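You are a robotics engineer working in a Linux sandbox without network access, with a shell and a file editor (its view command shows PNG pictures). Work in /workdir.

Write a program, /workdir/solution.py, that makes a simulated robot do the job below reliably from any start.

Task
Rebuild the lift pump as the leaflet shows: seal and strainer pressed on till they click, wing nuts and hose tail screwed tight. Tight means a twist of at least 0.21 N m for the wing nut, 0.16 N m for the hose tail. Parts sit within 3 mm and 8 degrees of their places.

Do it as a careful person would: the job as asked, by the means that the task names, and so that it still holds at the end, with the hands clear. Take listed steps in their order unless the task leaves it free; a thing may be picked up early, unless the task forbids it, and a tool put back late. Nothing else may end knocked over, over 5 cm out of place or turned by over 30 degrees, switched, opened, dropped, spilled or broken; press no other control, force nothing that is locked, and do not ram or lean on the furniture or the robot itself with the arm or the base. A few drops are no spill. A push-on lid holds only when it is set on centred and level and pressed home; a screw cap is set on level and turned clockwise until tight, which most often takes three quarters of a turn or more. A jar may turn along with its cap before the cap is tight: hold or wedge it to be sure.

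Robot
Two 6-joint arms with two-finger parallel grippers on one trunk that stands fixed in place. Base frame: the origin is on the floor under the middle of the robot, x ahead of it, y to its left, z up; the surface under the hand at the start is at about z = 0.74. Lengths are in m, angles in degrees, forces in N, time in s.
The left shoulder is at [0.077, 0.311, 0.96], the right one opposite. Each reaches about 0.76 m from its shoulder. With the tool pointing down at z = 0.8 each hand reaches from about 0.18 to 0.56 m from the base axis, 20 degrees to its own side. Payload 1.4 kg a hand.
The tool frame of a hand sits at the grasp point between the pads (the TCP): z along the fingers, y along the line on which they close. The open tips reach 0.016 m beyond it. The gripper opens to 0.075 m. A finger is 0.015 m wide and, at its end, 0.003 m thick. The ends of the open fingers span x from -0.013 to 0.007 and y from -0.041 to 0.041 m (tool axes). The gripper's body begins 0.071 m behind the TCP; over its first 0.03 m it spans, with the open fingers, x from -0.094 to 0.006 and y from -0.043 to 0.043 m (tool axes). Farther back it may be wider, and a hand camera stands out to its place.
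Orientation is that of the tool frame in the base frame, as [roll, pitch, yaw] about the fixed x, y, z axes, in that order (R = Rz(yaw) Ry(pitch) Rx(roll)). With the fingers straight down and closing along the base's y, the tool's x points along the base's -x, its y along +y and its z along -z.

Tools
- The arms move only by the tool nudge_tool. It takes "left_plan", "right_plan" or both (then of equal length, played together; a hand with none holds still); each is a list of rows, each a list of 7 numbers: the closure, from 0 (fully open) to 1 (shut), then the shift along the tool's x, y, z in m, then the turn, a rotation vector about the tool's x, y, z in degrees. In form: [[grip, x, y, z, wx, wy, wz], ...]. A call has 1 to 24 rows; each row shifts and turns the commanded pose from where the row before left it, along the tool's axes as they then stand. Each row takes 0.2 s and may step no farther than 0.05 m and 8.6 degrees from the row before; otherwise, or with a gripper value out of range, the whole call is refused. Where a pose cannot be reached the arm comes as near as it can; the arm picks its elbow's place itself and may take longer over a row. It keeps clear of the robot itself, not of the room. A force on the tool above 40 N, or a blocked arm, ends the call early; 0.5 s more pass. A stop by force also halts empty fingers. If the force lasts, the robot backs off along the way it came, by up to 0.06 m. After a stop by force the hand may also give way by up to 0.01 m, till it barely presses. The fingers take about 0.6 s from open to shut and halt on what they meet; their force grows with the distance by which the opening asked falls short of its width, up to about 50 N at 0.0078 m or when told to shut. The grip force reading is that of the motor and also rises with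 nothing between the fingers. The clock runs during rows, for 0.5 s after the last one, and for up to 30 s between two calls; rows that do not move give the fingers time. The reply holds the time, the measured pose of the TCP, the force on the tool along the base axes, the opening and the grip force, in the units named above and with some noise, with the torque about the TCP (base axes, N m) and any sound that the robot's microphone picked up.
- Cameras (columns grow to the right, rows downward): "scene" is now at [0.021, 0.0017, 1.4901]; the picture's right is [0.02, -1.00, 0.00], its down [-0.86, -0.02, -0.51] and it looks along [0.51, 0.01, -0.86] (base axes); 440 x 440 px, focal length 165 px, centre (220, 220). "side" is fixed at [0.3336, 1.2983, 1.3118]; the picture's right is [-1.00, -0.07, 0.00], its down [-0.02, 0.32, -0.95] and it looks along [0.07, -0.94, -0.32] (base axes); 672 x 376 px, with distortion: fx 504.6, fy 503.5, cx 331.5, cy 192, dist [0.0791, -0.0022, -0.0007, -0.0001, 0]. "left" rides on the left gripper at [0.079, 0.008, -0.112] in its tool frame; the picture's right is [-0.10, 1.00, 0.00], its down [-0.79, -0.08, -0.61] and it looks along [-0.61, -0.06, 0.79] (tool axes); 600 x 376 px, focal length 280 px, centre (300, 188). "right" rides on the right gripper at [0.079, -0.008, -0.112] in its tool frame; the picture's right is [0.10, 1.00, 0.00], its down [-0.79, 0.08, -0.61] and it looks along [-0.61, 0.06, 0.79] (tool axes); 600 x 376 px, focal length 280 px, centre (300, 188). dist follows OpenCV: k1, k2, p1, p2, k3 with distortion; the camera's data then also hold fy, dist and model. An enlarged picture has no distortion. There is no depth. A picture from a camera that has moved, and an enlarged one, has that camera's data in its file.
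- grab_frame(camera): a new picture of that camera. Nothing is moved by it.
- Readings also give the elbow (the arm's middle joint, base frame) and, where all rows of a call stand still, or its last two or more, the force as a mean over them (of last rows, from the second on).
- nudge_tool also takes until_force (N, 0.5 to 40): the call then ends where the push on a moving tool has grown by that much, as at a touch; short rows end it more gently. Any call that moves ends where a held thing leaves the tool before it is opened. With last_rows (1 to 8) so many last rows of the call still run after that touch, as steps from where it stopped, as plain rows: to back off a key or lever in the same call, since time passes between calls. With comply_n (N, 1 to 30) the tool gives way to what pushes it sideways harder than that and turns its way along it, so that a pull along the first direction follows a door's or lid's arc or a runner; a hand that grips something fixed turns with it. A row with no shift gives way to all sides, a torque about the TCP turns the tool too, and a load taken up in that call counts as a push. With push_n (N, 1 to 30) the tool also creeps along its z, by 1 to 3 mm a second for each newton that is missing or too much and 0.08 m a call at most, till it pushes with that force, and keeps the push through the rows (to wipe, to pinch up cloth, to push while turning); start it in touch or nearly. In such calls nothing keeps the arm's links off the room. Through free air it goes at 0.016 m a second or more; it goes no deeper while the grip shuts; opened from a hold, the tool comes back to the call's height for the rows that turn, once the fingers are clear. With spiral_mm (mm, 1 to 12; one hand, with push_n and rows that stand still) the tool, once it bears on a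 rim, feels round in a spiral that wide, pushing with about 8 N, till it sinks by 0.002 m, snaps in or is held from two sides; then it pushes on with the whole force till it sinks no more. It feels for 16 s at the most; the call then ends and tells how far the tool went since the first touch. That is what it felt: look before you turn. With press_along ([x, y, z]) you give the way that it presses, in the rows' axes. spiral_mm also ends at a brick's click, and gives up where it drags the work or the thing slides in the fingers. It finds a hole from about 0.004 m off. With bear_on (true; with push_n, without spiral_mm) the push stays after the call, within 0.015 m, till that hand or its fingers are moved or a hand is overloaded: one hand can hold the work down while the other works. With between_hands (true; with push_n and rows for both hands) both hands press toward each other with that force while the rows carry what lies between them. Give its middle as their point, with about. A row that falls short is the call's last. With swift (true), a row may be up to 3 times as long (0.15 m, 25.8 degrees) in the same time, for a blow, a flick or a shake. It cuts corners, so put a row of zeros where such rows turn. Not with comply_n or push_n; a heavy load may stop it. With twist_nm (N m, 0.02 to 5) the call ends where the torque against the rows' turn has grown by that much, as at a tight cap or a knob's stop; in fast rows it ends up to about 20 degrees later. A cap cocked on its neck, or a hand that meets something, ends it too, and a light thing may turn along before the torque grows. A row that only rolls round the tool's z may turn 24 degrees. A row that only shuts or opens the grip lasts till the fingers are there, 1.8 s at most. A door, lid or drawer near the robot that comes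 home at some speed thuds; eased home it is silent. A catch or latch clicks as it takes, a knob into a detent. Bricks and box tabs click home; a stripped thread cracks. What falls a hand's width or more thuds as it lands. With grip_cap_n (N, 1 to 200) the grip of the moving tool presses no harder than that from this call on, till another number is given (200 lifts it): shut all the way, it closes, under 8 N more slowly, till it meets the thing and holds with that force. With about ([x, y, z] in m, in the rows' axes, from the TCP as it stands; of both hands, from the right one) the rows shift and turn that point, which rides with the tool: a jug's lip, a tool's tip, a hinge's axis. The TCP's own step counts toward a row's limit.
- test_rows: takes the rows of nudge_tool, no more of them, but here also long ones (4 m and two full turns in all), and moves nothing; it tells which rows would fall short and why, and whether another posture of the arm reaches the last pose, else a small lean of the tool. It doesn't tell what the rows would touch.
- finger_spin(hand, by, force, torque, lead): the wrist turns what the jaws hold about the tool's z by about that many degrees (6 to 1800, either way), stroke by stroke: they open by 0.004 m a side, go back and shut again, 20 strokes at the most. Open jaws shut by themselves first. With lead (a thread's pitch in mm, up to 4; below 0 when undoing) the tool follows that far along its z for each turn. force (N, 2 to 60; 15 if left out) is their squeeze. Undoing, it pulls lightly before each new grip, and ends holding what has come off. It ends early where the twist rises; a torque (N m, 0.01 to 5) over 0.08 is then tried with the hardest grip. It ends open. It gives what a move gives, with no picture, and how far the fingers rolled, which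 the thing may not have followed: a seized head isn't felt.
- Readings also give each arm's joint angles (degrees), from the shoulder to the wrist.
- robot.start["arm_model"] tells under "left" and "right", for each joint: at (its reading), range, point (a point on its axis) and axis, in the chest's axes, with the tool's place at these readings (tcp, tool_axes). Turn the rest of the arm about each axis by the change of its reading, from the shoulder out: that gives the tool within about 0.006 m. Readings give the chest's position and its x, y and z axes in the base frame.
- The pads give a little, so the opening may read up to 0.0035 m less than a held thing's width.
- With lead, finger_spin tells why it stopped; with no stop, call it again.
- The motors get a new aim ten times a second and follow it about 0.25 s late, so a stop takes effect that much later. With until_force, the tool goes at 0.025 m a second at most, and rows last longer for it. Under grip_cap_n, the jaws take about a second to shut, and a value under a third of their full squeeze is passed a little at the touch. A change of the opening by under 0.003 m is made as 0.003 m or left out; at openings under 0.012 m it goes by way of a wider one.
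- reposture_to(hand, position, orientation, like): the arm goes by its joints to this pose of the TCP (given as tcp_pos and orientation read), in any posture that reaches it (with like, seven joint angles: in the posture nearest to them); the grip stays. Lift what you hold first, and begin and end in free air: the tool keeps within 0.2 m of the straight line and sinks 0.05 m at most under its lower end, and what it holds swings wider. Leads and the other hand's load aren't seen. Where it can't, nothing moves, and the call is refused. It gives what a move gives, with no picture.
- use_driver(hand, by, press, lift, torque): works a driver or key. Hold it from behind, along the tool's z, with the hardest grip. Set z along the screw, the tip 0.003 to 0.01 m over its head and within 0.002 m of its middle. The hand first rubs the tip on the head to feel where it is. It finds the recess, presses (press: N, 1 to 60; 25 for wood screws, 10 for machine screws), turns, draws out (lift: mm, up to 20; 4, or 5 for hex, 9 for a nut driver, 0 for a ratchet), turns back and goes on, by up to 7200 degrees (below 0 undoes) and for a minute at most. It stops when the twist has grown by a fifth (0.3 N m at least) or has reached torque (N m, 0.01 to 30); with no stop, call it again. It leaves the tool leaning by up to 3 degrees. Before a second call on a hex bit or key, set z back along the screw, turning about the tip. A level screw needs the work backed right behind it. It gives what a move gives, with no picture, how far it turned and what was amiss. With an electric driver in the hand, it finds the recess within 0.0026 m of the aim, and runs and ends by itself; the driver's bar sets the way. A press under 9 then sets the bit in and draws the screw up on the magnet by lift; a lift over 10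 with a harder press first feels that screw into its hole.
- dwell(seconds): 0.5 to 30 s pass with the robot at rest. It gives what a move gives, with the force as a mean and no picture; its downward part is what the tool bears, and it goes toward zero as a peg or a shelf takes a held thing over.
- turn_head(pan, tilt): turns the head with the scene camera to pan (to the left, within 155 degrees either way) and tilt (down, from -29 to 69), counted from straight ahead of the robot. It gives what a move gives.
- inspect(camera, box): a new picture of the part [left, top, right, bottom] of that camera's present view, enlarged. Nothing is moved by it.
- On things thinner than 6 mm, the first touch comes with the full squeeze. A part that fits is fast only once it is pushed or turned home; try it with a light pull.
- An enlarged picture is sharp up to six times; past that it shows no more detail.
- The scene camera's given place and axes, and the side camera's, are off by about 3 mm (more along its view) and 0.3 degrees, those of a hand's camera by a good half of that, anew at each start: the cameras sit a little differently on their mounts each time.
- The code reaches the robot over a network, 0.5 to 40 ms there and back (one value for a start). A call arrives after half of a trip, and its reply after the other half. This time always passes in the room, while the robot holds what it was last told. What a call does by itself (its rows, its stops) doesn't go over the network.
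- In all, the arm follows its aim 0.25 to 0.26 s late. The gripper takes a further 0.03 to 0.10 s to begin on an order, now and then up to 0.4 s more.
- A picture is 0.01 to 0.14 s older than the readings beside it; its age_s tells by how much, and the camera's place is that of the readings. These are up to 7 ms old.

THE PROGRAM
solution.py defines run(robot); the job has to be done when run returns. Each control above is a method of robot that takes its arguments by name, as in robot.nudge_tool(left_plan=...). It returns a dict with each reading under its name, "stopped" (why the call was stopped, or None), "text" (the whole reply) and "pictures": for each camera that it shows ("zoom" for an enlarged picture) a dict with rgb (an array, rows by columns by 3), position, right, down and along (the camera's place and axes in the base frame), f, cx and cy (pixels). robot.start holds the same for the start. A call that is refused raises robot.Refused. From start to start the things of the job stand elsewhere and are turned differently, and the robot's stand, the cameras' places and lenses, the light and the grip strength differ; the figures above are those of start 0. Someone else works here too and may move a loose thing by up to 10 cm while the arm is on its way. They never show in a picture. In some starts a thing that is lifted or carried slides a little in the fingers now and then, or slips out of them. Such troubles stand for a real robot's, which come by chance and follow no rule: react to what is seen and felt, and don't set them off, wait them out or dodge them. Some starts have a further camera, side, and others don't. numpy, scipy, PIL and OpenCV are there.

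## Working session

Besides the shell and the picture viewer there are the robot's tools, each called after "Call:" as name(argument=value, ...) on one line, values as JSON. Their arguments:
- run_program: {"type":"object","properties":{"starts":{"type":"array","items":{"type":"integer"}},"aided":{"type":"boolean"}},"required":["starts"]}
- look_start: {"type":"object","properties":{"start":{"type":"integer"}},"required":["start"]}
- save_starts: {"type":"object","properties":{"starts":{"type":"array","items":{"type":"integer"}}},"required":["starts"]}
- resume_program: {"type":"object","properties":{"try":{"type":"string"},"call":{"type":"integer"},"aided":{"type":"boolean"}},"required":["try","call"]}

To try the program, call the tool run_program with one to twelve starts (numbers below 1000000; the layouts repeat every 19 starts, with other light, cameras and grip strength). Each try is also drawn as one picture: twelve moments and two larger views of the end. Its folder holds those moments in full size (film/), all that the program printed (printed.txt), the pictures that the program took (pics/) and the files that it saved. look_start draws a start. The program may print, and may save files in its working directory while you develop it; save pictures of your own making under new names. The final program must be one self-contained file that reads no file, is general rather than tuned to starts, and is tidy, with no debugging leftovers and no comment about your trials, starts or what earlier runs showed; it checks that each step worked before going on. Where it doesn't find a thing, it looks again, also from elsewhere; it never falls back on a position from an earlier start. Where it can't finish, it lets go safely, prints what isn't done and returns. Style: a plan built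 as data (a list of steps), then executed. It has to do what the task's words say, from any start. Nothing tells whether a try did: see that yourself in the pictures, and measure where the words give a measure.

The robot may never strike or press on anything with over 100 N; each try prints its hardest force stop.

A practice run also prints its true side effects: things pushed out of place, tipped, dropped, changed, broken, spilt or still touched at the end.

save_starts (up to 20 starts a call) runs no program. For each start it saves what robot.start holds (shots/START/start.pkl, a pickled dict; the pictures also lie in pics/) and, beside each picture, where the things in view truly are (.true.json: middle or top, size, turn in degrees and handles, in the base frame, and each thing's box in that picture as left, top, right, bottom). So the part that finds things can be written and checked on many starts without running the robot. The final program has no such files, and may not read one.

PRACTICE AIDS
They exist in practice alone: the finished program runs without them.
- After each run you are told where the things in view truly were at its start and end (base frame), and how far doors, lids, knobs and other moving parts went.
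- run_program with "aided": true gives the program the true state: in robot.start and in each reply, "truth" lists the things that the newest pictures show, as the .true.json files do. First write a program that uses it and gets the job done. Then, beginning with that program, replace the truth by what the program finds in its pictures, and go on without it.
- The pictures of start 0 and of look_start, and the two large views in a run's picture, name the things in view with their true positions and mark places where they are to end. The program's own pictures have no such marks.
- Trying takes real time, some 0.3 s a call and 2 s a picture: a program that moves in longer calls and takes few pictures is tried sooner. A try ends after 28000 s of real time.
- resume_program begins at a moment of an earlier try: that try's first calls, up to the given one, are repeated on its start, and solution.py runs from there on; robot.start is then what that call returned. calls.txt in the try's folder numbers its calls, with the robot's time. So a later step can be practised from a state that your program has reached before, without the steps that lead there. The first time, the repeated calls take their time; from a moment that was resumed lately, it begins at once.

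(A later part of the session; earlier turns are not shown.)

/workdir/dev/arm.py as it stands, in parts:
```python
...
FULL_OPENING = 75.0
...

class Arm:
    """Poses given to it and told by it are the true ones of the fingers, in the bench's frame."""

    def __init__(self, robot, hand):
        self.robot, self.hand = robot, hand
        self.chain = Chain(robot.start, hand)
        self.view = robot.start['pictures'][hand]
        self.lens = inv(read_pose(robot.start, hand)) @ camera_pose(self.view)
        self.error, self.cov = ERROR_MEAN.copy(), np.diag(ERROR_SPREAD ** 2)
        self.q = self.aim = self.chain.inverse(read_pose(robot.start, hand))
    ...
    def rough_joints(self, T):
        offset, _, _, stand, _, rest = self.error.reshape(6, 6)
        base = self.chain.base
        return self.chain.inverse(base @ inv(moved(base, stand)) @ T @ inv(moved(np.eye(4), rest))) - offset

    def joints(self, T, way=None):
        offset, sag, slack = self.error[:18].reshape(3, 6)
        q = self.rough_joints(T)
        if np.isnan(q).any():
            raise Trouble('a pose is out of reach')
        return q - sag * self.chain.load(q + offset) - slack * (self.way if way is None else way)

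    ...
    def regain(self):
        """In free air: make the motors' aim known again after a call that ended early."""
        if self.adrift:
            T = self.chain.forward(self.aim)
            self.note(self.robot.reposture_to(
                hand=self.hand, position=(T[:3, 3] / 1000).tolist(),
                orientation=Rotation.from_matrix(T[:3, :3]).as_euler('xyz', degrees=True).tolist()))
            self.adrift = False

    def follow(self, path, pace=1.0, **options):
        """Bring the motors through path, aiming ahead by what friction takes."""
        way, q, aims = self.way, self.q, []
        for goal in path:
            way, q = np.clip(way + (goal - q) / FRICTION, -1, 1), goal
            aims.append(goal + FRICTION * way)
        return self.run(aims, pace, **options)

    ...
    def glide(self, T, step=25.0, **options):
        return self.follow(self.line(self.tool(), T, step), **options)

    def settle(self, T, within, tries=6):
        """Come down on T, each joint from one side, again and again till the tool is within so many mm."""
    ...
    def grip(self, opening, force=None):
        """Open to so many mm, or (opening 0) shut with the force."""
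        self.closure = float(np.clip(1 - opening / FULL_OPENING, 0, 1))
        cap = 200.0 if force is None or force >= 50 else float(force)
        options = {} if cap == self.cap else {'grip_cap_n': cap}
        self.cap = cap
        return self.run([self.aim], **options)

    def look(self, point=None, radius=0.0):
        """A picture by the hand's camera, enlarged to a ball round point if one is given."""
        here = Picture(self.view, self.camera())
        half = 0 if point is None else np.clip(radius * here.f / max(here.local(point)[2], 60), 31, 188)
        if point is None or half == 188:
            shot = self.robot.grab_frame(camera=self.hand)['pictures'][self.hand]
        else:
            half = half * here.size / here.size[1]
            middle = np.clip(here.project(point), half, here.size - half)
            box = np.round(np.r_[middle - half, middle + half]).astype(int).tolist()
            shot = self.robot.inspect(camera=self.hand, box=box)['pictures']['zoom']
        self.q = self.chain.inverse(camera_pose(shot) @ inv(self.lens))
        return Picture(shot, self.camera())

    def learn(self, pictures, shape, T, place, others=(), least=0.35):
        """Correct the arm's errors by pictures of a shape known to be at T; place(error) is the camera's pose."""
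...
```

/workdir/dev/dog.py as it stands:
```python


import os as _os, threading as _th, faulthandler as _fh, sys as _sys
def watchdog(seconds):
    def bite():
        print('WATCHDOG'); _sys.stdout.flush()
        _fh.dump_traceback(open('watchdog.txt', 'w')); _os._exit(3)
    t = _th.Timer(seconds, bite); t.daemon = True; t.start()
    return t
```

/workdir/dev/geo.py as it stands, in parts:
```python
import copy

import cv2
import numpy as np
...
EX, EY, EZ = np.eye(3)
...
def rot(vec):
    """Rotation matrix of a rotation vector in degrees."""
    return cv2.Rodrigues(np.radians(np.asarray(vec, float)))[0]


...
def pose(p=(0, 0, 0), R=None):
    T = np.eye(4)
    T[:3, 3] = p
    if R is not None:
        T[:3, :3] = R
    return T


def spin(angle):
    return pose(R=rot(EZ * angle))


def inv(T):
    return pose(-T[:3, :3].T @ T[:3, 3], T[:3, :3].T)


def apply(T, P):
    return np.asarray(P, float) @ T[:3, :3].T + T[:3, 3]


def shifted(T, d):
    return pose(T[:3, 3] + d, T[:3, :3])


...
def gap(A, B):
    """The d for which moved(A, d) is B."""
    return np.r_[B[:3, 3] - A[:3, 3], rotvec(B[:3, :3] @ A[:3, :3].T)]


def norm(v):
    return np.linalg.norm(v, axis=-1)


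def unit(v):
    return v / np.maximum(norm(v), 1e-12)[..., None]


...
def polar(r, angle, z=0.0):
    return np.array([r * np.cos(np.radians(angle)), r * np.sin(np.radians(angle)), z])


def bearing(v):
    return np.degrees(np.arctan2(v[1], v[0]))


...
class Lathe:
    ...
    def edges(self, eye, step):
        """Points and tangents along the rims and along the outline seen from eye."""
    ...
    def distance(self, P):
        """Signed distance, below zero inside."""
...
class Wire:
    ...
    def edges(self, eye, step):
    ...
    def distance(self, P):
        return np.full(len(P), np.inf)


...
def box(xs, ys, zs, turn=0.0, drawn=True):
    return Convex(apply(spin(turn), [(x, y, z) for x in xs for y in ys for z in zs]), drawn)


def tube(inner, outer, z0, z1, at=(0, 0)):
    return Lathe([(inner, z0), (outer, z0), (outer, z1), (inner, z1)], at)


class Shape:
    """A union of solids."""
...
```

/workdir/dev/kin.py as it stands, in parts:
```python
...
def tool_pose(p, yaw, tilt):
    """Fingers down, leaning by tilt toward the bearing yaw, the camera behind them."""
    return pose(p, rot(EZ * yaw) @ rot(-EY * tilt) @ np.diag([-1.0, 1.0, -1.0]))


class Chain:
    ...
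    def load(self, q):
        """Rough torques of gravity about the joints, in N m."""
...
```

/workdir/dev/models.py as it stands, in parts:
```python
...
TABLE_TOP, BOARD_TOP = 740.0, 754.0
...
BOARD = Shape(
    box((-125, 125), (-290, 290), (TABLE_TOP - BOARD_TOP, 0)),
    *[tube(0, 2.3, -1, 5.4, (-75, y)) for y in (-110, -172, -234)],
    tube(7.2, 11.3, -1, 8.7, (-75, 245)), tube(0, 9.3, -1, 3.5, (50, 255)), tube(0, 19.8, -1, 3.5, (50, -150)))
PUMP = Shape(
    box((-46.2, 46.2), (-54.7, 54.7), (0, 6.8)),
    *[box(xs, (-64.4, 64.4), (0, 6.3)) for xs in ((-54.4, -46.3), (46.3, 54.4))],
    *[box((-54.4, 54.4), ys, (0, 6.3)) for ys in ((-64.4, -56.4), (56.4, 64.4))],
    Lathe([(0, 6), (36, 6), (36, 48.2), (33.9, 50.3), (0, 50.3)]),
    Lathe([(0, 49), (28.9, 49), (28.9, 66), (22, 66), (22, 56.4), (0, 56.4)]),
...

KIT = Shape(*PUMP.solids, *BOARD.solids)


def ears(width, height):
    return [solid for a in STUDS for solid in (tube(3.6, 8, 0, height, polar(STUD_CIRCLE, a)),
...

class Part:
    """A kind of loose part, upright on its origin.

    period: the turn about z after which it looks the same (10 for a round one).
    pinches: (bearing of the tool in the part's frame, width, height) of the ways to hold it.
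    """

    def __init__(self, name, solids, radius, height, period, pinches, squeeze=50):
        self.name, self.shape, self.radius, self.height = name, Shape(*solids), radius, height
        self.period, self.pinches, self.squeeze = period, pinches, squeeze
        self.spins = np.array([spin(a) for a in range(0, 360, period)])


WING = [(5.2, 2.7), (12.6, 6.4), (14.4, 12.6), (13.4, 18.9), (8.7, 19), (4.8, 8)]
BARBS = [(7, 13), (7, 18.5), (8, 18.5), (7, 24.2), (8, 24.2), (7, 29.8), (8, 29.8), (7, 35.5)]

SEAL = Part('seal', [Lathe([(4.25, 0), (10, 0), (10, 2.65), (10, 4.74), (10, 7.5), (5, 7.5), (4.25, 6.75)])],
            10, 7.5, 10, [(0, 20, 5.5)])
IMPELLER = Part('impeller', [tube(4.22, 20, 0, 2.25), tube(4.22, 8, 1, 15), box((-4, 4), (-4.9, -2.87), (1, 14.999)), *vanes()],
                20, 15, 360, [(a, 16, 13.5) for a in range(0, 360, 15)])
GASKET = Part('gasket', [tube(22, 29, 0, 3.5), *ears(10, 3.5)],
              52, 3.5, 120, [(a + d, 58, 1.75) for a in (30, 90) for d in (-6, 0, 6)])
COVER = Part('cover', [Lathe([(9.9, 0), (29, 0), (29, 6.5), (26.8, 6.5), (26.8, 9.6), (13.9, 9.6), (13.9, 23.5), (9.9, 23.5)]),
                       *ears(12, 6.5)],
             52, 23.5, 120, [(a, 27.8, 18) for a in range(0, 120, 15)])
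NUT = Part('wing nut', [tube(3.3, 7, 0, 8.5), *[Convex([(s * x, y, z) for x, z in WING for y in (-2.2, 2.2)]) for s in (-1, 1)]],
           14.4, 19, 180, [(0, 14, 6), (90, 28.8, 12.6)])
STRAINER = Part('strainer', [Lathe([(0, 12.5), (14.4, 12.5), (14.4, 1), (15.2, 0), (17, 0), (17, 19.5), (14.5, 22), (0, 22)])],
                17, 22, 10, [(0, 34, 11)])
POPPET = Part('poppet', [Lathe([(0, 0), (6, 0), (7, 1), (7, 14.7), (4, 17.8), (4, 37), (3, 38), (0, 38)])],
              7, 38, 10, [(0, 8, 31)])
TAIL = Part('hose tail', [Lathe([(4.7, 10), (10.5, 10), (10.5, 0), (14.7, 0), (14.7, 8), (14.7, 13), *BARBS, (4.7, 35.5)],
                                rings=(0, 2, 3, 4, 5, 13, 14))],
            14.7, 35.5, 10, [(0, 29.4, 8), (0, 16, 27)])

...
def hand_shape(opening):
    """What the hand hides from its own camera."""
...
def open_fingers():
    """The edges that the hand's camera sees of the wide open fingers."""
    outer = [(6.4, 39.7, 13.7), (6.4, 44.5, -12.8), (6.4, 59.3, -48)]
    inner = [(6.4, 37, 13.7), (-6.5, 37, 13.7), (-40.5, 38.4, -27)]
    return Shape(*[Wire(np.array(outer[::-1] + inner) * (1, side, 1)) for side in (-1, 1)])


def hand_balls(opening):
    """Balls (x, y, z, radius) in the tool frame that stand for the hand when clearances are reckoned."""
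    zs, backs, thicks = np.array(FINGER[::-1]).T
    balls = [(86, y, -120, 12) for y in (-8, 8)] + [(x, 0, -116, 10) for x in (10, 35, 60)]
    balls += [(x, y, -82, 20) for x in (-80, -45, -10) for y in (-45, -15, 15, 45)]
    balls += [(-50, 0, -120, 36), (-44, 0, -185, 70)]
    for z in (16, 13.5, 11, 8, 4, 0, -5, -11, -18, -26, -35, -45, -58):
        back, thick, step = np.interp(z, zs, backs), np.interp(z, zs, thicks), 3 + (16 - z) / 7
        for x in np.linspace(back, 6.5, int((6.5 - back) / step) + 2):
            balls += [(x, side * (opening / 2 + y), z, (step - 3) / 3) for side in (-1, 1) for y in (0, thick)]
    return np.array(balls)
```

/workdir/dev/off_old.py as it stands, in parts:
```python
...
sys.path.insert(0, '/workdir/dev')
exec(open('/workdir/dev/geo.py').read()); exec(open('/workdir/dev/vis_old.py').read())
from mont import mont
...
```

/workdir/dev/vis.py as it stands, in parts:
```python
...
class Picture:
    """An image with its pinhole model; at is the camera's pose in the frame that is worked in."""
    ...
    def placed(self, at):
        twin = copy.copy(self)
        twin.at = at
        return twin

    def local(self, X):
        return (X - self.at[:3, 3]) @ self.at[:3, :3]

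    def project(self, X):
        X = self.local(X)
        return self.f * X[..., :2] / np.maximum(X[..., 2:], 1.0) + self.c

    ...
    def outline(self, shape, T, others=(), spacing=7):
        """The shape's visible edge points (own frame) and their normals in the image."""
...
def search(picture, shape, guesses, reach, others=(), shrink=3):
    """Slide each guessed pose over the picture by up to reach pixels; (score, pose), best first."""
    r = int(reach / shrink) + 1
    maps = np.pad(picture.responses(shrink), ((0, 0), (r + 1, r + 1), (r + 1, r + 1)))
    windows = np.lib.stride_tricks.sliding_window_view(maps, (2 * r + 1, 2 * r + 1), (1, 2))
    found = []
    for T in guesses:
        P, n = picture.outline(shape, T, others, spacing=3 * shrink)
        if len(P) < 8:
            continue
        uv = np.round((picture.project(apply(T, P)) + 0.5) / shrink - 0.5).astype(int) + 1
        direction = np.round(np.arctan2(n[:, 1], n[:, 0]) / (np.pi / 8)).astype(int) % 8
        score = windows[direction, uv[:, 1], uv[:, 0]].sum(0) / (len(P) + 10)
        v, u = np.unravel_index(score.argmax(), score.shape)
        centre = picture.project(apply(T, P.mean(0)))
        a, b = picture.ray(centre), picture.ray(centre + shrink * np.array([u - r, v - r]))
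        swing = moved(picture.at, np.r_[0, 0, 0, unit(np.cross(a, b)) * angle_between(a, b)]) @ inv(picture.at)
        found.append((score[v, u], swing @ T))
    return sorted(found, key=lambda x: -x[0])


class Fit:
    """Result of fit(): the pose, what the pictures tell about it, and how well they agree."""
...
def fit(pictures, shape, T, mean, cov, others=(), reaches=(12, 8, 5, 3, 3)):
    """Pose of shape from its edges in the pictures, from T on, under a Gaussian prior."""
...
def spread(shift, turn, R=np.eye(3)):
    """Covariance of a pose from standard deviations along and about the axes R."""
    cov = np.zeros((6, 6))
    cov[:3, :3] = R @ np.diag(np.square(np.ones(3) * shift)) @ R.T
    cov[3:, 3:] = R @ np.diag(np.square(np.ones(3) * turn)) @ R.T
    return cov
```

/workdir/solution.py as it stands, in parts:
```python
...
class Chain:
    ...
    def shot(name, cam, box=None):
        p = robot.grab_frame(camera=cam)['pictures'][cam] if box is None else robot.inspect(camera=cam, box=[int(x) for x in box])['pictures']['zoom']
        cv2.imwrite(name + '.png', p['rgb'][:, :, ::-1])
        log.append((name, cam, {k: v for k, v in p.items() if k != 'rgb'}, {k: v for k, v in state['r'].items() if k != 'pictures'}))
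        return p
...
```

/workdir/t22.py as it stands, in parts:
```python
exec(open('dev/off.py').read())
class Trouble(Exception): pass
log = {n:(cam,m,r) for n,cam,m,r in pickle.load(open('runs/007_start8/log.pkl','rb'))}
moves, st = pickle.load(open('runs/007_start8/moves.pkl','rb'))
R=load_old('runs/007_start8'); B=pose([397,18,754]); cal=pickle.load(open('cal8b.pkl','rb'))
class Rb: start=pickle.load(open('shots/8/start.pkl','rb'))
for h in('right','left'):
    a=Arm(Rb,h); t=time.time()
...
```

```bash
cd /workdir
cd dev; python3 - <<'E'
s=open('models.py').read()
a=s.index('class Part:'); b=s.index('WING =')
s=s[:a]+'''class Part:
    """A kind of loose part, upright on its origin.

    period: the turn about z after which it is the same (15 stands for round).
    pinches: the ways to hold it, as (the tool's bearing in the part's frame, width, height).
    rests: the tilts about x at which it can lie on a flat top.
    """

    def __init__(self, name, solids, period, pinches, rests=(0,), squeeze=50):
        self.name, self.shape, self.period, self.squeeze = name, Shape(*solids), period, squeeze
        self.points = np.vstack([solid.edges(1e4 * EX, 2.0)[0] for solid in solids])
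        self.middle = np.array([0, 0, self.points[:, 2].max() / 2])
        self.radius = norm(self.points - self.middle).max()
        self.spins = np.array([spin(a) for a in range(0, 360, period)])
        self.rests = {tilt: self.resting(rot(EX * tilt)) for tilt in rests}
        tilts = range(-30, 61, 10) if len(rests) == 1 else range(-170, 181, 10)
        self.grasps = [Grasp(tool_pose((0, 0, height), yaw, tilt), width, depth)
                       for yaw, width, height in pinches for tilt in tilts for depth in (10, 7, 5, 3.5, 2.5)]

    def resting(self, R):
        """Its pose when turned by R, with its lowest point at z = 0 and its middle over the origin."""
        x, y, _ = R @ self.middle
        return pose((-x, -y, -(self.points @ R[2]).min()), R)


class Grasp:
    """The tool's pose in a part's frame when the pads hold the pinch so many mm behind their tips."""

    def __init__(self, pinch, width, depth):
        self.T, self.width, self.depth = pinch @ pose((0.45 * depth - 1, 0, depth - 16)), width, depth


'''+s[b:]
s=s.replace("            10, 7.5, 10, [(0, 20, 5.5)])","            15, [(0, 20, 5.5)], (0, 90))")
s=s.replace("20, 15, 360, [(a, 16, 13.5) for a in range(0, 360, 15)])","360, [(a, 16, 13.5) for a in range(0, 360, 15)])")
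s=s.replace("52, 3.5, 120, [(a + d, 58, 1.75)","120, [(a + d, 58, 3)")
s=s.replace("52, 23.5, 120,","120,").replace("14.4, 19, 180, [(0, 14, 6), (90, 28.8, 12.6)])","180, [(0, 14, 6), (90, 28.8, 12.6)], (0, 90, 115))")
s=s.replace("17, 22, 10, [(0, 34, 11)])","15, [(0, 34, 11)], (0, 90, 180))").replace("7, 38, 10, [(0, 8, 31)])","15, [(0, 8, 31)], (0, 90))")
s=s.replace("14.7, 35.5, 10, [(0, 29.4, 8), (0, 16, 27)])","15, [(0, 29.4, 8), (0, 16, 27)], (0, 107))")
s=s.replace("KIT = Shape(*PUMP.solids, *BOARD.solids)\n","""KIT = Shape(*PUMP.solids, *BOARD.solids)
POSTS = Shape(tube(0, 7.5, -1, 7, (-75, 115)), tube(0, 12, -1, 7, (-75, 180)), tube(0, 25, -1, 8, (35, 175)))
STAND = box((-120, 164), (-455, 455), (800, 860))
""")
open('models.py','w').write(s)
s=open('arm.py').read()
s=s.replace('''class Arm:
''','''class Trouble(Exception):
    """A step that went otherwise than planned."""


class Arm:
''')
open('arm.py','w').write(s)
E
cat > plan.py <<'E'


# ---------------------------------------------------------------- the bench, and ways to move things on it

HOVER = 45.0


class Thing:
    def __init__(self, part, T):
        self.part, self.T = part, T

    @property
    def middle(self):
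        return apply(self.T, self.part.middle)


class Bench:
    """Where the kit, the parts and the clutter are."""

    def __init__(self, board):
        self.board, self.loose, self.built = board, [], []
        self.clutter = lambda P: np.full(len(P), 999.0)

    def seat(self, x, y, z):
        return self.board @ pose((x, y, z))

    def ground(self, P):
        """Height of the table, the board or what is fixed on it, under the points P."""
        P = apply(inv(self.board), np.atleast_2d(P))
        height = np.full(len(P), TABLE_TOP)
        for solid in BOARD.solids + POSTS.solids:
            top = solid.edges(1e4 * EX, 50.0)[0][:, 2].max()
            P[:, 2] = top - 0.1
            height = np.where(solid.distance(P) < 0, np.maximum(height, BOARD_TOP + top), height)
        return height

    def clearance(self, balls, T, but=None):
        """The least gap between balls that ride on T and anything else."""
        P, r = apply(T, balls[:, :3]), balls[:, 3]
        gaps = np.min([P[:, 2] - TABLE_TOP, STAND.distance(P), self.clutter(P)], 0)
        shapes = [(BOARD, self.board, P[:, 2] - r < BOARD_TOP + 35),
                  (PUMP, self.board, norm(P - apply(self.board, 40 * EZ)) - r < 115)]
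        shapes += [(thing.part.shape, thing.T, norm(P - thing.middle) - r < thing.part.radius + 25)
                   for thing in self.loose + self.built if thing is not but]
        for shape, at, near in shapes:
            if near.any():
                gaps[near] = np.minimum(gaps[near], shape.distance(apply(inv(at), P[near])))
        return (gaps - r).min()

    def route(self, arm, goal, balls):
        """Joint angles from where the arm is to goal, lifted at the shoulder as far as is needed."""
        ends = [(T[:3, 3], self.clearance(balls, T)) for T in (arm.tool(), arm.tool(goal))]
        best, best_path = -np.inf, None
        for lift in (0, 3, 6, 10, 15, 21, 28):
            corners = [arm.q, arm.q - lift * np.eye(6)[1], goal - lift * np.eye(6)[1], goal] if lift else [arm.q, goal]
            spare = np.inf
            for a, b in zip(corners, corners[1:]):
                for q in np.linspace(a, b, int(norm(b - a) / 5) + 2)[1:]:
                    T = arm.tool(q)
                    wanted = min(22, *[room + 0.25 * norm(T[:3, 3] - end) for end, room in ends])
                    spare = min(spare, self.clearance(balls, T) - wanted)
            if spare > -2:
                return corners[1:]
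            if spare > best:
                best, best_path = spare, corners[1:]
        if best < -15:
            raise Trouble('no free way for the arm')
        return best_path


def effort(arm, T):
    """How awkward tool poses are for the arm, with the hover above each; infinite where out of reach."""
    q = arm.rough_joints(T)
    leeway = np.minimum(arm.chain.leeway(q), arm.chain.leeway(arm.rough_joints(pose(HOVER * EZ) @ T)))
    tilt = np.degrees(np.arctan2(-T[..., 2, 0], -T[..., 2, 2]))
    cost = (((tilt - 15) / 22) ** 2 + (T[..., 2, 1] / 0.15) ** 2 + (np.maximum(0, 20 - leeway) / 8) ** 2
            + (q[..., 5] / 70) ** 2 + ((q[..., 4] - 90) / 40) ** 2)
    return np.where((leeway > 4) & (np.abs(T[..., 2, 1]) < 0.6) & (tilt > -45) & (tilt < 80), cost, np.inf)


class Move:
    """Take a thing with grasp at the tool pose start and set it down, or fit it, at the tool pose end."""

    def __init__(self, arm, grasp, start, end, last):
        self.arm, self.grasp, self.start, self.end, self.last = arm, grasp, start, end, last


def approach_opening(grasp):
    return min(grasp.width + 14, FULL_OPENING)


def choose(bench, arms, thing, goal, stops=(), near=None):
    """The first Move of the easiest chain that brings thing to goal, directly or by way of the poses in stops."""
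    part, places = thing.part, [thing.T, goal, *stops]
    G = np.array([grasp.T for grasp in part.grasps])
    shallow = np.array([(10 - grasp.depth) ** 2 / 25 for grasp in part.grasps])
    holds = part.spins[:, None] @ G
    place, hold, tool, cost = [], [], [], []
    for i, at in enumerate(places):
        turned = (holds[..., :3, 1] @ at[2, :3], holds[..., :3, 2] @ at[2, :3])
        s, g = np.nonzero((np.abs(turned[0]) < (0.6 if i == 0 else 0.05)) & (turned[1] < -0.17))
        T = at @ holds[s, g]
        for a, arm in enumerate(arms):
            c = effort(arm, T) + shallow[g] + 1
            if i == 0 and near is not None:
                c = c + np.degrees(np.arccos(np.clip(((T[:, :3, :3] * near[:3, :3]).sum((1, 2)) - 1) / 2, -1, 1))) / 20
            ok = np.isfinite(c)
            place.append(np.full(ok.sum(), i))
            hold.append(a * len(G) + g[ok])
            tool.append(T[ok])
            cost.append(c[ok])
    place, hold, tool, cost = (np.concatenate(x) for x in (place, hold, tool, cost))
    checked = np.zeros(len(cost), bool)

    def sound(k):
        grasp = part.grasps[hold[k] % len(G)]
        balls = hand_balls(grasp.width + 2)
        if (part.shape.distance(apply(grasp.T, balls[:, :3])) - balls[:, 3]).min() < 0.5:
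            cost[hold % len(G) == hold[k] % len(G)] = np.inf
            return False
        balls = hand_balls(grasp.width + 5 if place[k] == 1 else approach_opening(grasp))
        room = min(bench.clearance(balls, tool[k], thing), bench.clearance(balls, shifted(tool[k], HOVER * EZ), thing))
        cost[k] += np.inf if room < 0.2 else 2 * max(0, 2 - room) ** 2
        checked[k] = True
        return room >= 2

    for _ in range(4000):
        to_go = np.r_[np.inf, 0, np.full(len(stops), np.inf)]
        for _ in range(3 if len(stops) else 1):
            in_hand = np.full(len(arms) * len(G), np.inf)
            np.minimum.at(in_hand, hold, cost + to_go[place])
            np.minimum.at(to_go, place[place > 1], (cost + in_hand[hold] + 4)[place > 1])
        chain, at = [], 0
        while at != 1 and len(chain) < 8:
            taking = np.where(place == at, cost + in_hand[hold], np.inf)
            if not np.isfinite(taking).any():
                return None
            take = taking.argmin()
            put = np.where(hold == hold[take], cost + to_go[place], np.inf).argmin()
            chain, at = chain + [take, put], place[put]
        if all(checked[k] or sound(k) for k in chain):
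            take, put = chain[:2]
            return Move(arms[hold[take] // len(G)], part.grasps[hold[take] % len(G)], tool[take], tool[put], place[put] == 1)
    return None
E
cat > find.py <<'E'


# ---------------------------------------------------------------- finding things

def lie_doubt(bench, part, T):
    """Covariance of a resting pose: wide if the part may lean on an edge."""
    middle = apply(T, part.middle)
    ring = bench.ground([middle + polar(0.9 * part.radius, a) for a in range(0, 360, 30)])
    on_post = POSTS.distance(apply(inv(bench.board), [middle]) * (1, 1, 0))[0] < 0
    if np.ptp(ring) > 1 and not on_post:
        return spread((10, 10, 5), (15, 15, 30))
    return spread((10, 10, 0.8), (1, 1, 30)) if abs(T[2, 2]) > 0.99 else spread((10, 10, 1.2), (4, 4, 30))


def ways_to_lie(bench, part, middle):
    """Poses that a part may have whose middle is over the given point."""
    ring = np.array([polar(0.9 * part.radius, a) for a in range(0, 360, 30)])
    heights = bench.ground(middle + ring)
    bases = [pose((*middle[:2], bench.ground(middle)[0]))]
    if np.ptp(heights) > 10:
        downhill = -unit((heights - heights.mean()) @ ring)
        bases += [pose((*middle[:2], heights.min() + 0.6 * np.ptp(heights)), rot(np.cross(EZ, downhill) * a)) for a in (15, 30)]
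    return [base @ spin(yaw) @ rest for base in bases for tilt, rest in part.rests.items()
            for yaw in range(0, 360 if tilt % 180 else part.period, 15)]


def identify(bench, picture, part, guesses, reach, others=()):
    """The best fit of a part that lies within reach (mm) of one of the guessed poses."""
    eye = picture.at[:3, 3]
    scale = picture.f / picture.local(apply(guesses[0], part.middle))[2]
    shrink = int(np.clip(round(part.radius * scale / 16), 1, 6))
    best = Fit(guesses[0], np.zeros((6, 6)), 0.0, 0)
    for _, T, guess in search(picture, part.shape, guesses, reach * scale, others, shrink)[:5]:
        a, b = apply(guess, part.middle), apply(T, part.middle)
        T = shifted(guess, eye + (b - eye) * (a[2] - eye[2]) / (b[2] - eye[2]) - a)
        reaches = [int(np.clip(r * scale, 3, 14)) for r in (2.5, 1.8, 1.2, 0.7, 0.5)]
        result = fit([picture], part.shape, T, T, lie_doubt(bench, part, T), others, reaches)
        if result.share > best.share:
            best = result
    return best
E
sed -i 's/found.append((score\[v, u\], swing @ T))/found.append((score[v, u], swing @ T, T))/; s/(score, pose), best first/(score, pose, guess), best first/' vis.py
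python3 - <<'E'
s=open('/workdir/dev/models.py').read()
s=s.replace('def hand_balls(opening):','@functools.lru_cache(None)\ndef hand_balls(opening):')
open('/workdir/dev/models.py','w').write(s)
s=open('/workdir/dev/geo.py').read().replace('import copy\n','import copy\nimport functools\n'); open('/workdir/dev/geo.py','w').write(s)
E
cd ..; cat > dev/truth.py <<'E'

NAMES = {'shaft seal': SEAL, 'pump impeller': IMPELLER, 'pump gasket': GASKET, 'pump cover': COVER, 'wing nut': NUT, 'inlet strainer': STRAINER, 'valve poppet': POPPET, 'hose tail': TAIL}
def truth_bench(truth):
    """Coarse bench from the practice aid (orientation of lying/tilted things is only a guess)."""
    c = np.array([t for t in truth if t['name'] == 'pump motor'][0]['centre']) * 1000
    b = Bench(pose((c[0], c[1] - 10, BOARD_TOP)))
    for t in truth:
        if t['name'] in NAMES:
            part = NAMES[t['name']]; m = np.array(t['centre']) * 1000
            R = rot(EZ * (t['yaw'] + (0 if part is NUT else 90))) @ rot(EX * (t['tilt'] if t['tilt'] > 60 else 0))
            if part in (GASKET, COVER): m = m + R @ [0, 9.5, 0]
            b.loose.append(Thing(part, pose(m - R @ part.middle, R)))
    x0 = c[0] + 168
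    shirt = np.array([c[0] + 140, -422])
    b.clutter = lambda P: np.minimum((x0 - P[:, 0] + (P[:, 2] - TABLE_TOP) * 0.72) * 0.81, np.maximum(norm(P[:, :2] - shirt) - 90, P[:, 2] - 870))
    return b
E
cat > t23.py <<'E'
exec(open('dev/off.py').read()); exec(open('dev/truth.py').read())
def truth_of(s):
    out={}
    for f in glob.glob(f'shots/{s}/pics/*.true.json'):
        d=json.load(open(f)); d=d if isinstance(d,list) else d['things']
        for t in d: out[(t['name'],tuple(t['centre']))]=t
    return list(out.values())
def tl(T): return 'yaw %4.0f tilt %3.0f'%(bearing(np.cross(T[:3,1],EZ)), np.degrees(np.arctan2(-T[2,0],-T[2,2])))
if __name__=='__main__':
  for s in (6,0,15):
    class Rb: start=pickle.load(open(f'shots/{s}/start.pkl','rb'))
    arms=[Arm(Rb,h) for h in('left','right')]; b=truth_bench(truth_of(s))
    goals={SEAL:(0,0,56.4),IMPELLER:(0,0,64),GASKET:(0,0,66),COVER:(0,0,69.5),NUT:(0,-44,82),STRAINER:(0,0,80.5),POPPET:(0,62,68),TAIL:(0,62,80)}
    for th in b.loose:
        t=time.time(); m=choose(b,arms,th,b.seat(*goals[th.part]))
        print(s,th.part.name,th.middle,len(th.part.grasps),'%.1fs'%(time.time()-t), m and (m.arm.hand,m.grasp.width,m.grasp.depth,tl(m.start),tl(m.end)))
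E
python3 t23.py
```

```text
6 impeller [320. 200. 769.] 1200 0.2s ('left', 16, 2.5, 'yaw  -30 tilt  10', 'yaw  -30 tilt  10')
6 gasket [430.  193.5 764. ] 300 0.1s ('left', 58, 5, 'yaw  -30 tilt  20', 'yaw  -30 tilt  20')
6 cover [ 362.98 -281.91  762.  ] 400 0.0s ('right', 27.8, 5, 'yaw  -11 tilt  20', 'yaw   60 tilt  20')
6 poppet [412. 297. 773.] 180 0.0s ('left', 8, 10, 'yaw    6 tilt  20', 'yaw  -30 tilt  20')
6 seal [320. 135. 765.] 180 1.5s ('left', 20, 2.5, 'yaw  -30 tilt  10', 'yaw  -45 tilt  10')
6 wing nut [507. 136. 761.] 360 0.0s None
6 wing nut [ 533. -108.  749.] 360 0.0s ('right', 28.8, 7, 'yaw    1 tilt  20', 'yaw   90 tilt  20')
6 wing nut [ 233. -224.  747.] 360 0.0s None
6 strainer [239. -72. 751.] 180 0.0s ('left', 34, 5, 'yaw  -81 tilt  30', 'yaw  -45 tilt  30')
6 hose tail [488. 271. 772.] 360 0.0s ('left', 16, 10, 'yaw   -6 tilt  10', 'yaw  -30 tilt  10')
0 impeller [420. 200. 769.] 1200 0.1s ('left', 16, 2.5, 'yaw  -45 tilt  20', 'yaw  -45 tilt  20')
0 gasket [530.  193.5 764. ] 300 0.1s ('left', 58, 5, 'yaw  -30 tilt  20', 'yaw  -30 tilt  20')
0 cover [336.57  -4.16 761.  ] 400 0.0s ('left', 27.8, 5, 'yaw  -53 tilt  20', 'yaw  -30 tilt  20')
0 poppet [463. 265. 773.] 180 0.0s ('left', 8, 10, 'yaw  -11 tilt  20', 'yaw  -30 tilt  20')
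0 seal [420. 135. 765.] 180 1.0s ('left', 20, 2.5, 'yaw  -30 tilt  20', 'yaw  -30 tilt  20')
0 wing nut [ 634. -166.  746.] 360 0.0s None
0 wing nut [576. -45. 761.] 360 0.0s None
0 wing nut [ 373. -250.  761.] 360 0.0s ('right', 28.8, 5, 'yaw  -57 tilt -40', 'yaw   90 tilt  50')
0 strainer [ 566. -254.  765.] 180 0.0s ('right', 34, 5, 'yaw    1 tilt  30', 'yaw   30 tilt  30')
0 hose tail [355. 330. 758.] 360 0.0s ('left', 16, 10, 'yaw    1 tilt  20', 'yaw  -30 tilt  20')
15 impeller [470. 200. 769.] 1200 0.1s ('left', 16, 2.5, 'yaw  -45 tilt  30', 'yaw  -45 tilt  30')
15 gasket [580.  193.5 764. ] 300 0.0s ('left', 58, 5, 'yaw  -30 tilt  30', 'yaw  -30 tilt  30')
15 cover [390.02 -41.29 757.  ] 400 0.0s ('left', 27.8, 3.5, 'yaw  -87 tilt  30', 'yaw  -15 tilt  30')
15 poppet [654. 324. 759.] 180 0.0s ('left', 8, 7, 'yaw    5 tilt  40', 'yaw  -30 tilt  40')
15 seal [470. 135. 765.] 180 1.9s None
15 wing nut [ 404. -141.  747.] 360 0.0s None
15 wing nut [ 630. -249.  761.] 360 0.0s ('right', 28.8, 2.5, 'yaw   14 tilt  50', 'yaw  -90 tilt -40')
15 wing nut [ 501. -201.  761.] 360 0.0s ('right', 28.8, 2.5, 'yaw  -22 tilt  50', 'yaw  -90 tilt -40')
15 strainer [ 361. -229.  751.] 180 0.0s None
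15 hose tail [618. 268. 772.] 360 0.0s ('left', 16, 7, 'yaw   -9 tilt  30', 'yaw  -30 tilt  30')
```

```bash
cd /workdir/dev; python3 - <<'E'
s=open('models.py').read()
s=s.replace('''        self.grasps = [Grasp(tool_pose((0, 0, height), yaw, tilt), width, depth)
                       for yaw, width, height in pinches for tilt in tilts for depth in (10, 7, 5, 3.5, 2.5)]''','''        self.grasps = [Grasp(tool_pose((0, 0, height), yaw, tilt), width, *spot)
                       for yaw, width, height in pinches for tilt in tilts for spot in PAD_SPOTS]''')
s=s.replace('''    """The tool's pose in a part's frame when the pads hold the pinch so many mm behind their tips."""

    def __init__(self, pinch, width, depth):
        self.T, self.width, self.depth = pinch @ pose((0.45 * depth - 1, 0, depth - 16)), width, depth
''','''    """The tool's pose in a part's frame when the pinch lies on the pads at x, so deep behind their tips."""

    def __init__(self, pinch, width, x, depth):
        self.T, self.width = pinch @ pose((-x, 0, depth - 16)), width
        self.margin = min(depth, 6.5 - x, 0.7 * (x + 4 + depth))
''')
s=s.replace("class Part:","PAD_SPOTS = [(-3.5, 10), (-2, 7), (-1, 5), (0, 3.5), (0, 2.5), (3, 5), (3, 3), (-3, 3.5)]\n\n\nclass Part:")
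s=s.replace("np.linspace(back, 6.5, int((6.5 - back) / step) + 2)","np.linspace(back + (z == 16), 6.5 - 1.5 * (z == 16), int((6.5 - back) / step) + 2)").replace("(16, 13.5, 11, 8, 4,","(16, 14.5, 12, 8, 4,")
open('models.py','w').write(s)
s=open('plan.py').read()
s=s.replace("[(10 - grasp.depth) ** 2 / 25 for grasp","[(8 - grasp.margin) ** 2 / 9 for grasp")
open('plan.py','w').write(s)
E
cat > job.py <<'E'


# ---------------------------------------------------------------- the job

class Job:
    def __init__(self, robot):
        self.robot = robot
        self.arms = [Arm(robot, hand) for hand in ('left', 'right')]
        self.bench = None

    def balls(self, arm, held=None):
        balls = hand_balls(round(arm.opening))
        return balls if held is None else np.vstack([balls, np.c_[apply(held.T, held.part.points[::5]), 0 * held.part.points[::5, 0]]])

    def travel(self, arm, T, held=None):
        arm.regain()
        arm.follow(self.bench.route(arm, arm.joints(T), self.balls(arm, held)))

    def parked(self, arm):
        side = np.sign(arm.chain.base[1, 3])
        return tool_pose((290, side * 370, 985), side * 17, 15)

    def park(self, arm):
        if norm(gap(arm.tool(), self.parked(arm))) > 30:
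            self.travel(arm, self.parked(arm))

    def occluders(self, arm, held=None, but=None):
        """What may hide things from the arm's camera."""
        tool = arm.tool()
        others = [(hand_shape(arm.opening), tool), (Shape(STAND), np.eye(4))]
        others += [(thing.part.shape, thing.T) for thing in self.bench.built if thing is not but]
        return others + ([(held.part.shape, tool @ held.T)] if held else [])

    def sight_pump(self, arm, held=None, wide=False):
        """Correct the arm's idea of its place by a look at the pump."""
        pictures = [arm.look(apply(self.bench.board, 45 * EZ), 75)] + ([arm.look()] if wide else [])
        return arm.learn(pictures, KIT, self.bench.board, arm.camera, self.occluders(arm, held))

    def viewpoint(self, arm, point, yaw, tilt, distance):
        """The tool pose from which the camera sees point just beyond the fingertips."""
        camera = tool_pose((0, 0, 0), yaw, tilt) @ arm.lens
        return tool_pose(point - distance * camera[:3, :3] @ unit(np.array([0, -0.33, 1])) - camera[:3, 3], yaw, tilt)

    def calibrate(self, arm):
        target = apply(self.bench.board, 50 * EZ)
        ahead = bearing(target - arm.chain.base[:3, 3])
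        side, good = np.sign(arm.chain.base[1, 3]), 0
        for turn, tilt, distance in [(0, 15, 270), (-50, 30, 240), (0, 45, 260), (55, 15, 230), (-85, -5, 240), (20, 30, 250), (-25, 20, 250)]:
            T = self.viewpoint(arm, target, ahead + side * turn, tilt, distance)
            if arm.chain.leeway(arm.rough_joints(T)) < 2 or self.bench.clearance(self.balls(arm), T) < 20:
                continue
            self.travel(arm, T)
            if not good:
                arm.learn([arm.look(apply(arm.tool(), (0, 0, 2)), 36)], open_fingers(), np.eye(4), arm.mount)
            good += self.sight_pump(arm, wide=True)
            if good == 4:
                return
        if good < 3:
            raise Trouble('the hand camera does not find the pump')
E
cat > harness.py <<'E'


# ======================= development harness (not part of the final program)
import pickle, time as _time, sys as _sys, traceback as _tb
np.set_printoptions(precision=2, suppress=True, linewidth=200)
_LOG = open('log.txt', 'w'); _T0 = _time.time(); _N = [0]; _NOW = [0.0]; _CALLS = [0]
def log(*a):
    print('[%3d %5.1f %4.0f]' % (_CALLS[0], _NOW[0], _time.time() - _T0), *a, file=_LOG); _LOG.flush()
def tl(T): return 'p %s yaw %.0f tilt %.0f' % (T[:3, 3].round(1), bearing(np.cross(T[:3, 1], EZ)), np.degrees(np.arctan2(-T[2, 0], -T[2, 2])))
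def overlay(name, p, items, others=(), extra=None):
    im = np.clip(p.smooth, 0, 255).astype(np.uint8)[:, :, ::-1].copy()
    for k, (shape, T) in enumerate(items):
        P, n = p.outline(shape, T, others, spacing=6)
        for u in p.project(apply(T, P)):
            cv2.circle(im, tuple(np.round(u * 16).astype(int)), 9, [(255, 0, 255), (0, 255, 0), (255, 255, 0), (0, 0, 255)][k % 4], -1, cv2.LINE_AA, 4)
    _N[0] += 1; fn = 'o%03d_%s' % (_N[0], name.replace(' ', '')); cv2.imwrite(fn + '.png', im)
    pickle.dump(dict(shot=p.shot, at=p.at, T=[T for _, T in items], extra=extra), open(fn + '.pkl', 'wb'))
    return fn
_pi = Picture.__init__
def _pinit(self, shot, at):
    _pi(self, shot, at); self.shot = {k: v for k, v in shot.items()}
Picture.__init__ = _pinit
class Spy:
    def __init__(self, robot): self._r = robot; self.start = robot.start; self.Refused = robot.Refused; self.truth = robot.start.get('truth')
    def __getattr__(self, name):
        f = getattr(self._r, name)
        def call(**k):
            r = f(**k); _CALLS[0] += 1; _NOW[0] = r.get('time_s', _NOW[0]); self.last = r
            if r.get('truth'): self.truth = r['truth']
            odd = [l for l in r['text'].split('\n') if not l.startswith(('time_s', 'left_', 'right_', 'chest', 'head'))]
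            if name not in ('grab_frame', 'inspect') or r['stopped']:
                odd = ' | '.join(odd)
                if odd not in self.__dict__.setdefault('_seen', set()) or r['stopped'] or 'sound' in odd or 'short' in odd:
                    self._seen.add(odd); log('   <%s %s> stopped=%s %s' % (name, {a: b for a, b in k.items() if 'plan' not in a and a not in ('position', 'orientation')}, r['stopped'], odd[:400]))
            return r
        return call
_learn = Arm.learn
def _learn2(self, pictures, shape, T, place, others=(), **k):
    before, mb = self.tool(), self.error[24:30].copy()
    ok = _learn(self, pictures, shape, T, place, others, **k)
    fn = overlay('learn', pictures[0].placed(place(self.error)), [(shape, T)], others)
    log(' learn', self.hand, ok, gap(before, self.tool()), 'mount', self.error[24:27], fn)
    return ok
Arm.learn = _learn2
def dev_run(robot, main, seconds):
    dog = watchdog(seconds)
    try: main(Spy(robot))
    except Exception: log(_tb.format_exc()); print(_tb.format_exc()[-600:])
    dog.cancel()
E
cat > x1.py <<'E'

def main(robot):
    job = Job(robot); L, R = job.arms
    job.bench = truth_bench(robot.start['truth'])
    job.park(L); job.park(R)
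    robot.grab_frame(camera='scene'); job.bench = bench = truth_bench(robot.truth)
    job.calibrate(R)
    log('keys', sorted(R.reply)); log(R.reply['text'])
    R.grip(0)
    for tilt, x, y, yaw in ((0, 400, -90, 30), (-25, 330, -200, 20), (45, 490, -80, 30)):
        T = tool_pose((x, y, 800), yaw, tilt); b = hand_balls(0)
        low = (apply(T, b[:, :3])[:, 2] - b[:, 3]).min(); T = shifted(T, (BOARD_TOP - low) * EZ)
        job.travel(R, shifted(T, 40 * EZ)); job.sight_pump(R, wide=True) if tilt >= 0 else 0
        log('settle', R.settle(shifted(T, 5 * EZ), 0.7), R.trim)
        for dz in (3, 1, -1, -3, -5, -8, -12, -16, -20):
            r = R.run([R.aim + R.joints(shifted(T, dz * EZ)) - R.joints(shifted(T, (5 if dz == 3 else last) * EZ))]); last = dz
            log('tilt', tilt, 'dz', dz, 'at', gap(T, R.tool()), 'lag', R.aim - R.q, 'F', r['right_wrist_force'], r['right_wrist_torque'])
            if r['stopped'] or abs(r['right_wrist_force'][2]) > 26: break
        job.sight_pump(R, wide=True) if tilt >= 0 else 0
        log('seen at', gap(T, R.tool()), 'q', R.q)
        R.glide(shifted(T, 50 * EZ))
    T = tool_pose((400, -90, 790), 30, 10); job.travel(R, T)
    R.glide(shifted(T, -30 * EZ), until_force=6); log('until', tl(R.tool()), R.reply['right_wrist_force'], R.adrift)
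    R.run([R.aim]); log('still', tl(R.tool()), R.reply['right_wrist_force'])
    R.run([R.aim, R.aim, R.aim, R.aim, R.aim], push_n=15); log('push', tl(R.tool()), R.reply['right_wrist_force'])
    R.run([R.aim]); log('still', tl(R.tool()), R.reply['right_wrist_force'])
    R.glide(shifted(T, 30 * EZ)); log('up', gap(shifted(T, 30 * EZ), R.tool())); R.regain(); log('up', gap(shifted(T, 30 * EZ), R.tool()))
    for tilt, yaw in ((0, 0), (-20, 0), (0, 90), (20, 60)):
        for x in (260, 240, 220, 200, 185, 170, 160):
            G = tool_pose((x, -50, 758), yaw, tilt)
            rows, _ = R.rows([R.joints(tool_pose((300, -80, 800), yaw, tilt)), R.joints(G)], 1.0)
            t = robot._r.test_rows(right_plan=rows[:24])['text']
            log('probe', tilt, yaw, x, len(rows), 'model %.0f' % (STAND.distance(apply(G, hand_balls(0)[:, :3])) - hand_balls(0)[:, 3]).min(), t[:160].replace('\n', ' '))
            if 'short' in t: break
def run(robot): dev_run(robot, main, 600)
E
cat > ../build.sh <<'E'
#!/bin/bash
# usage: build.sh experiment   (dev build with harness)
cd /workdir/dev; cat geo.py vis.py kin.py models.py arm.py plan.py find.py job.py truth.py dog.py harness.py $1.py > ../solution.py; python3 -c "import ast;ast.parse(open('/workdir/solution.py').read())"
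E
chmod +x ../build.sh; ../build.sh x1; cd ..; sed -i 's/m.grasp.depth/m.grasp.margin/' t23.py; python3 t23.py | grep -v nut
```

```text
6 impeller [320. 200. 769.] 1920 0.1s ('left', 16, 3.5, 'yaw  -45 tilt  10', 'yaw  -45 tilt  10')
6 gasket [430.  193.5 764. ] 480 0.1s ('left', 58, 6.3, 'yaw  -30 tilt  20', 'yaw  -30 tilt  20')
6 cover [ 362.98 -281.91  762.  ] 640 0.1s ('right', 27.8, 5, 'yaw  -11 tilt  20', 'yaw   60 tilt  20')
6 poppet [412. 297. 773.] 288 0.0s ('left', 8, 7.35, 'yaw    6 tilt  20', 'yaw  -30 tilt  20')
6 seal [320. 135. 765.] 288 2.0s ('right', 20, 3, 'yaw   60 tilt  20', 'yaw   45 tilt  20')
6 strainer [239. -72. 751.] 288 0.0s ('left', 34, 5, 'yaw  -81 tilt  30', 'yaw  -45 tilt  30')
6 hose tail [488. 271. 772.] 576 0.0s ('left', 16, 7.35, 'yaw   -6 tilt  10', 'yaw  -30 tilt  10')
0 impeller [420. 200. 769.] 1920 0.1s ('left', 16, 3.5, 'yaw  -15 tilt  30', 'yaw  -15 tilt  30')
0 gasket [530.  193.5 764. ] 480 0.0s ('left', 58, 6.3, 'yaw  -30 tilt  20', 'yaw  -30 tilt  20')
0 cover [336.57  -4.16 761.  ] 640 0.0s ('left', 27.8, 5, 'yaw  -53 tilt  30', 'yaw  -30 tilt  30')
0 poppet [463. 265. 773.] 288 0.0s ('left', 8, 7.35, 'yaw  -11 tilt  20', 'yaw  -30 tilt  20')
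0 seal [420. 135. 765.] 288 0.9s ('left', 20, 3, 'yaw  -30 tilt  20', 'yaw  -30 tilt  20')
0 strainer [ 566. -254.  765.] 288 0.0s ('right', 34, 5, 'yaw    1 tilt  30', 'yaw   30 tilt  30')
0 hose tail [355. 330. 758.] 576 0.0s ('left', 16, 7.35, 'yaw    1 tilt  20', 'yaw  -30 tilt  20')
15 impeller [470. 200. 769.] 1920 0.1s ('left', 16, 3.5, 'yaw  -15 tilt  30', 'yaw  -15 tilt  30')
15 gasket [580.  193.5 764. ] 480 0.0s ('left', 58, 6.3, 'yaw  -30 tilt  30', 'yaw  -30 tilt  30')
15 cover [390.02 -41.29 757.  ] 640 0.0s ('left', 27.8, 5, 'yaw  -87 tilt  30', 'yaw  -15 tilt  30')
15 poppet [654. 324. 759.] 288 0.0s ('left', 8, 7.35, 'yaw    5 tilt  40', 'yaw  -30 tilt  40')
15 seal [470. 135. 765.] 288 0.5s ('left', 20, 3, 'yaw  -15 tilt  30', 'yaw  -30 tilt  30')
15 strainer [ 361. -229.  751.] 288 0.0s None
15 hose tail [618. 268. 772.] 576 0.0s ('left', 16, 7.35, 'yaw   -9 tilt  30', 'yaw  -30 tilt  30')
```

Call:
run_program(starts=[6], aided=true)

```text
start 6: the program ran to its end; ended at 68 s after 94 calls; force stops 0; side effects: none; picture: runs/009_start6/film.png
truly, at the start (base frame, m): pump impeller middle [0.32, 0.2, 0.769], turned -90.0 degrees; pump gasket middle [0.43, 0.184, 0.764], turned -90.0 degrees; pump cover middle [0.354, -0.285, 0.762], turned -161.0 degrees; valve poppet middle [0.412, 0.297, 0.773], turned -99.0 degrees; shaft seal middle [0.32, 0.135, 0.765], turned -90.0 degrees; wing nut middle [0.507, 0.136, 0.761], turned 90.0 degrees; wing nut middle [0.533, -0.108, 0.749], turned -89.0 degrees; wing nut middle [0.233, -0.224, 0.747], turned -63.0 degrees; inlet strainer middle [0.239, -0.072, 0.751], turned -6.0 degrees; hose tail middle [0.488, 0.271, 0.772], turned -66.0 degrees; pump motor middle [0.395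, 0.03, 0.797], turned -90.0 degrees; lift pump kit board middle [0.395, 0.02, 0.753], turned -90.0 degrees; lift pump leaflet middle [0.666, 0.012, 0.873], turned -91.0 degrees; orange t-shirt middle [0.534, -0.422, 0.777], its own corners (two of the hem, then the upper outer ends) [[0.462, -0.421, 0.741], [0.533, -0.408, 0.742], [0.586, -0.511, 0.741], [0.485, -0.348, 0.742]], the middle of its top edge [0.623, -0.433, 0.745], 18% lying open
truly, at the end (base frame, m): pump impeller middle [0.32, 0.2, 0.769], turned -90.0 degrees; pump gasket middle [0.43, 0.184, 0.764], turned -90.0 degrees; pump cover middle [0.354, -0.285, 0.762], turned -161.0 degrees; valve poppet middle [0.412, 0.297, 0.773], turned -99.0 degrees; shaft seal middle [0.32, 0.135, 0.765], turned -90.0 degrees; wing nut middle [0.507, 0.138, 0.761], turned 91.0 degrees; wing nut middle [0.533, -0.108, 0.749], turned -89.0 degrees; wing nut middle [0.233, -0.224, 0.747], turned -63.0 degrees; inlet strainer middle [0.239, -0.072, 0.751], turned -6.0 degrees; hose tail middle [0.488, 0.271, 0.772], turned -66.0 degrees; pump motor middle [0.395, 0.03, 0.797], turned -90.0 degrees; lift pump kit board middle [0.395, 0.02, 0.753], turned -90.0 degrees; lift pump leaflet middle [0.666, 0.012, 0.873], turned -91.0 degrees; orange t-shirt middle [0.534, -0.422, 0.777], its own corners (two of the hem, then the upper outer ends) [[0.462, -0.421, 0.741], [0.533, -0.408, 0.742], [0.586, -0.511, 0.741], [0.485, -0.348, 0.742]], the middle of its top edge [0.623, -0.433, 0.745], 18% lying open
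```

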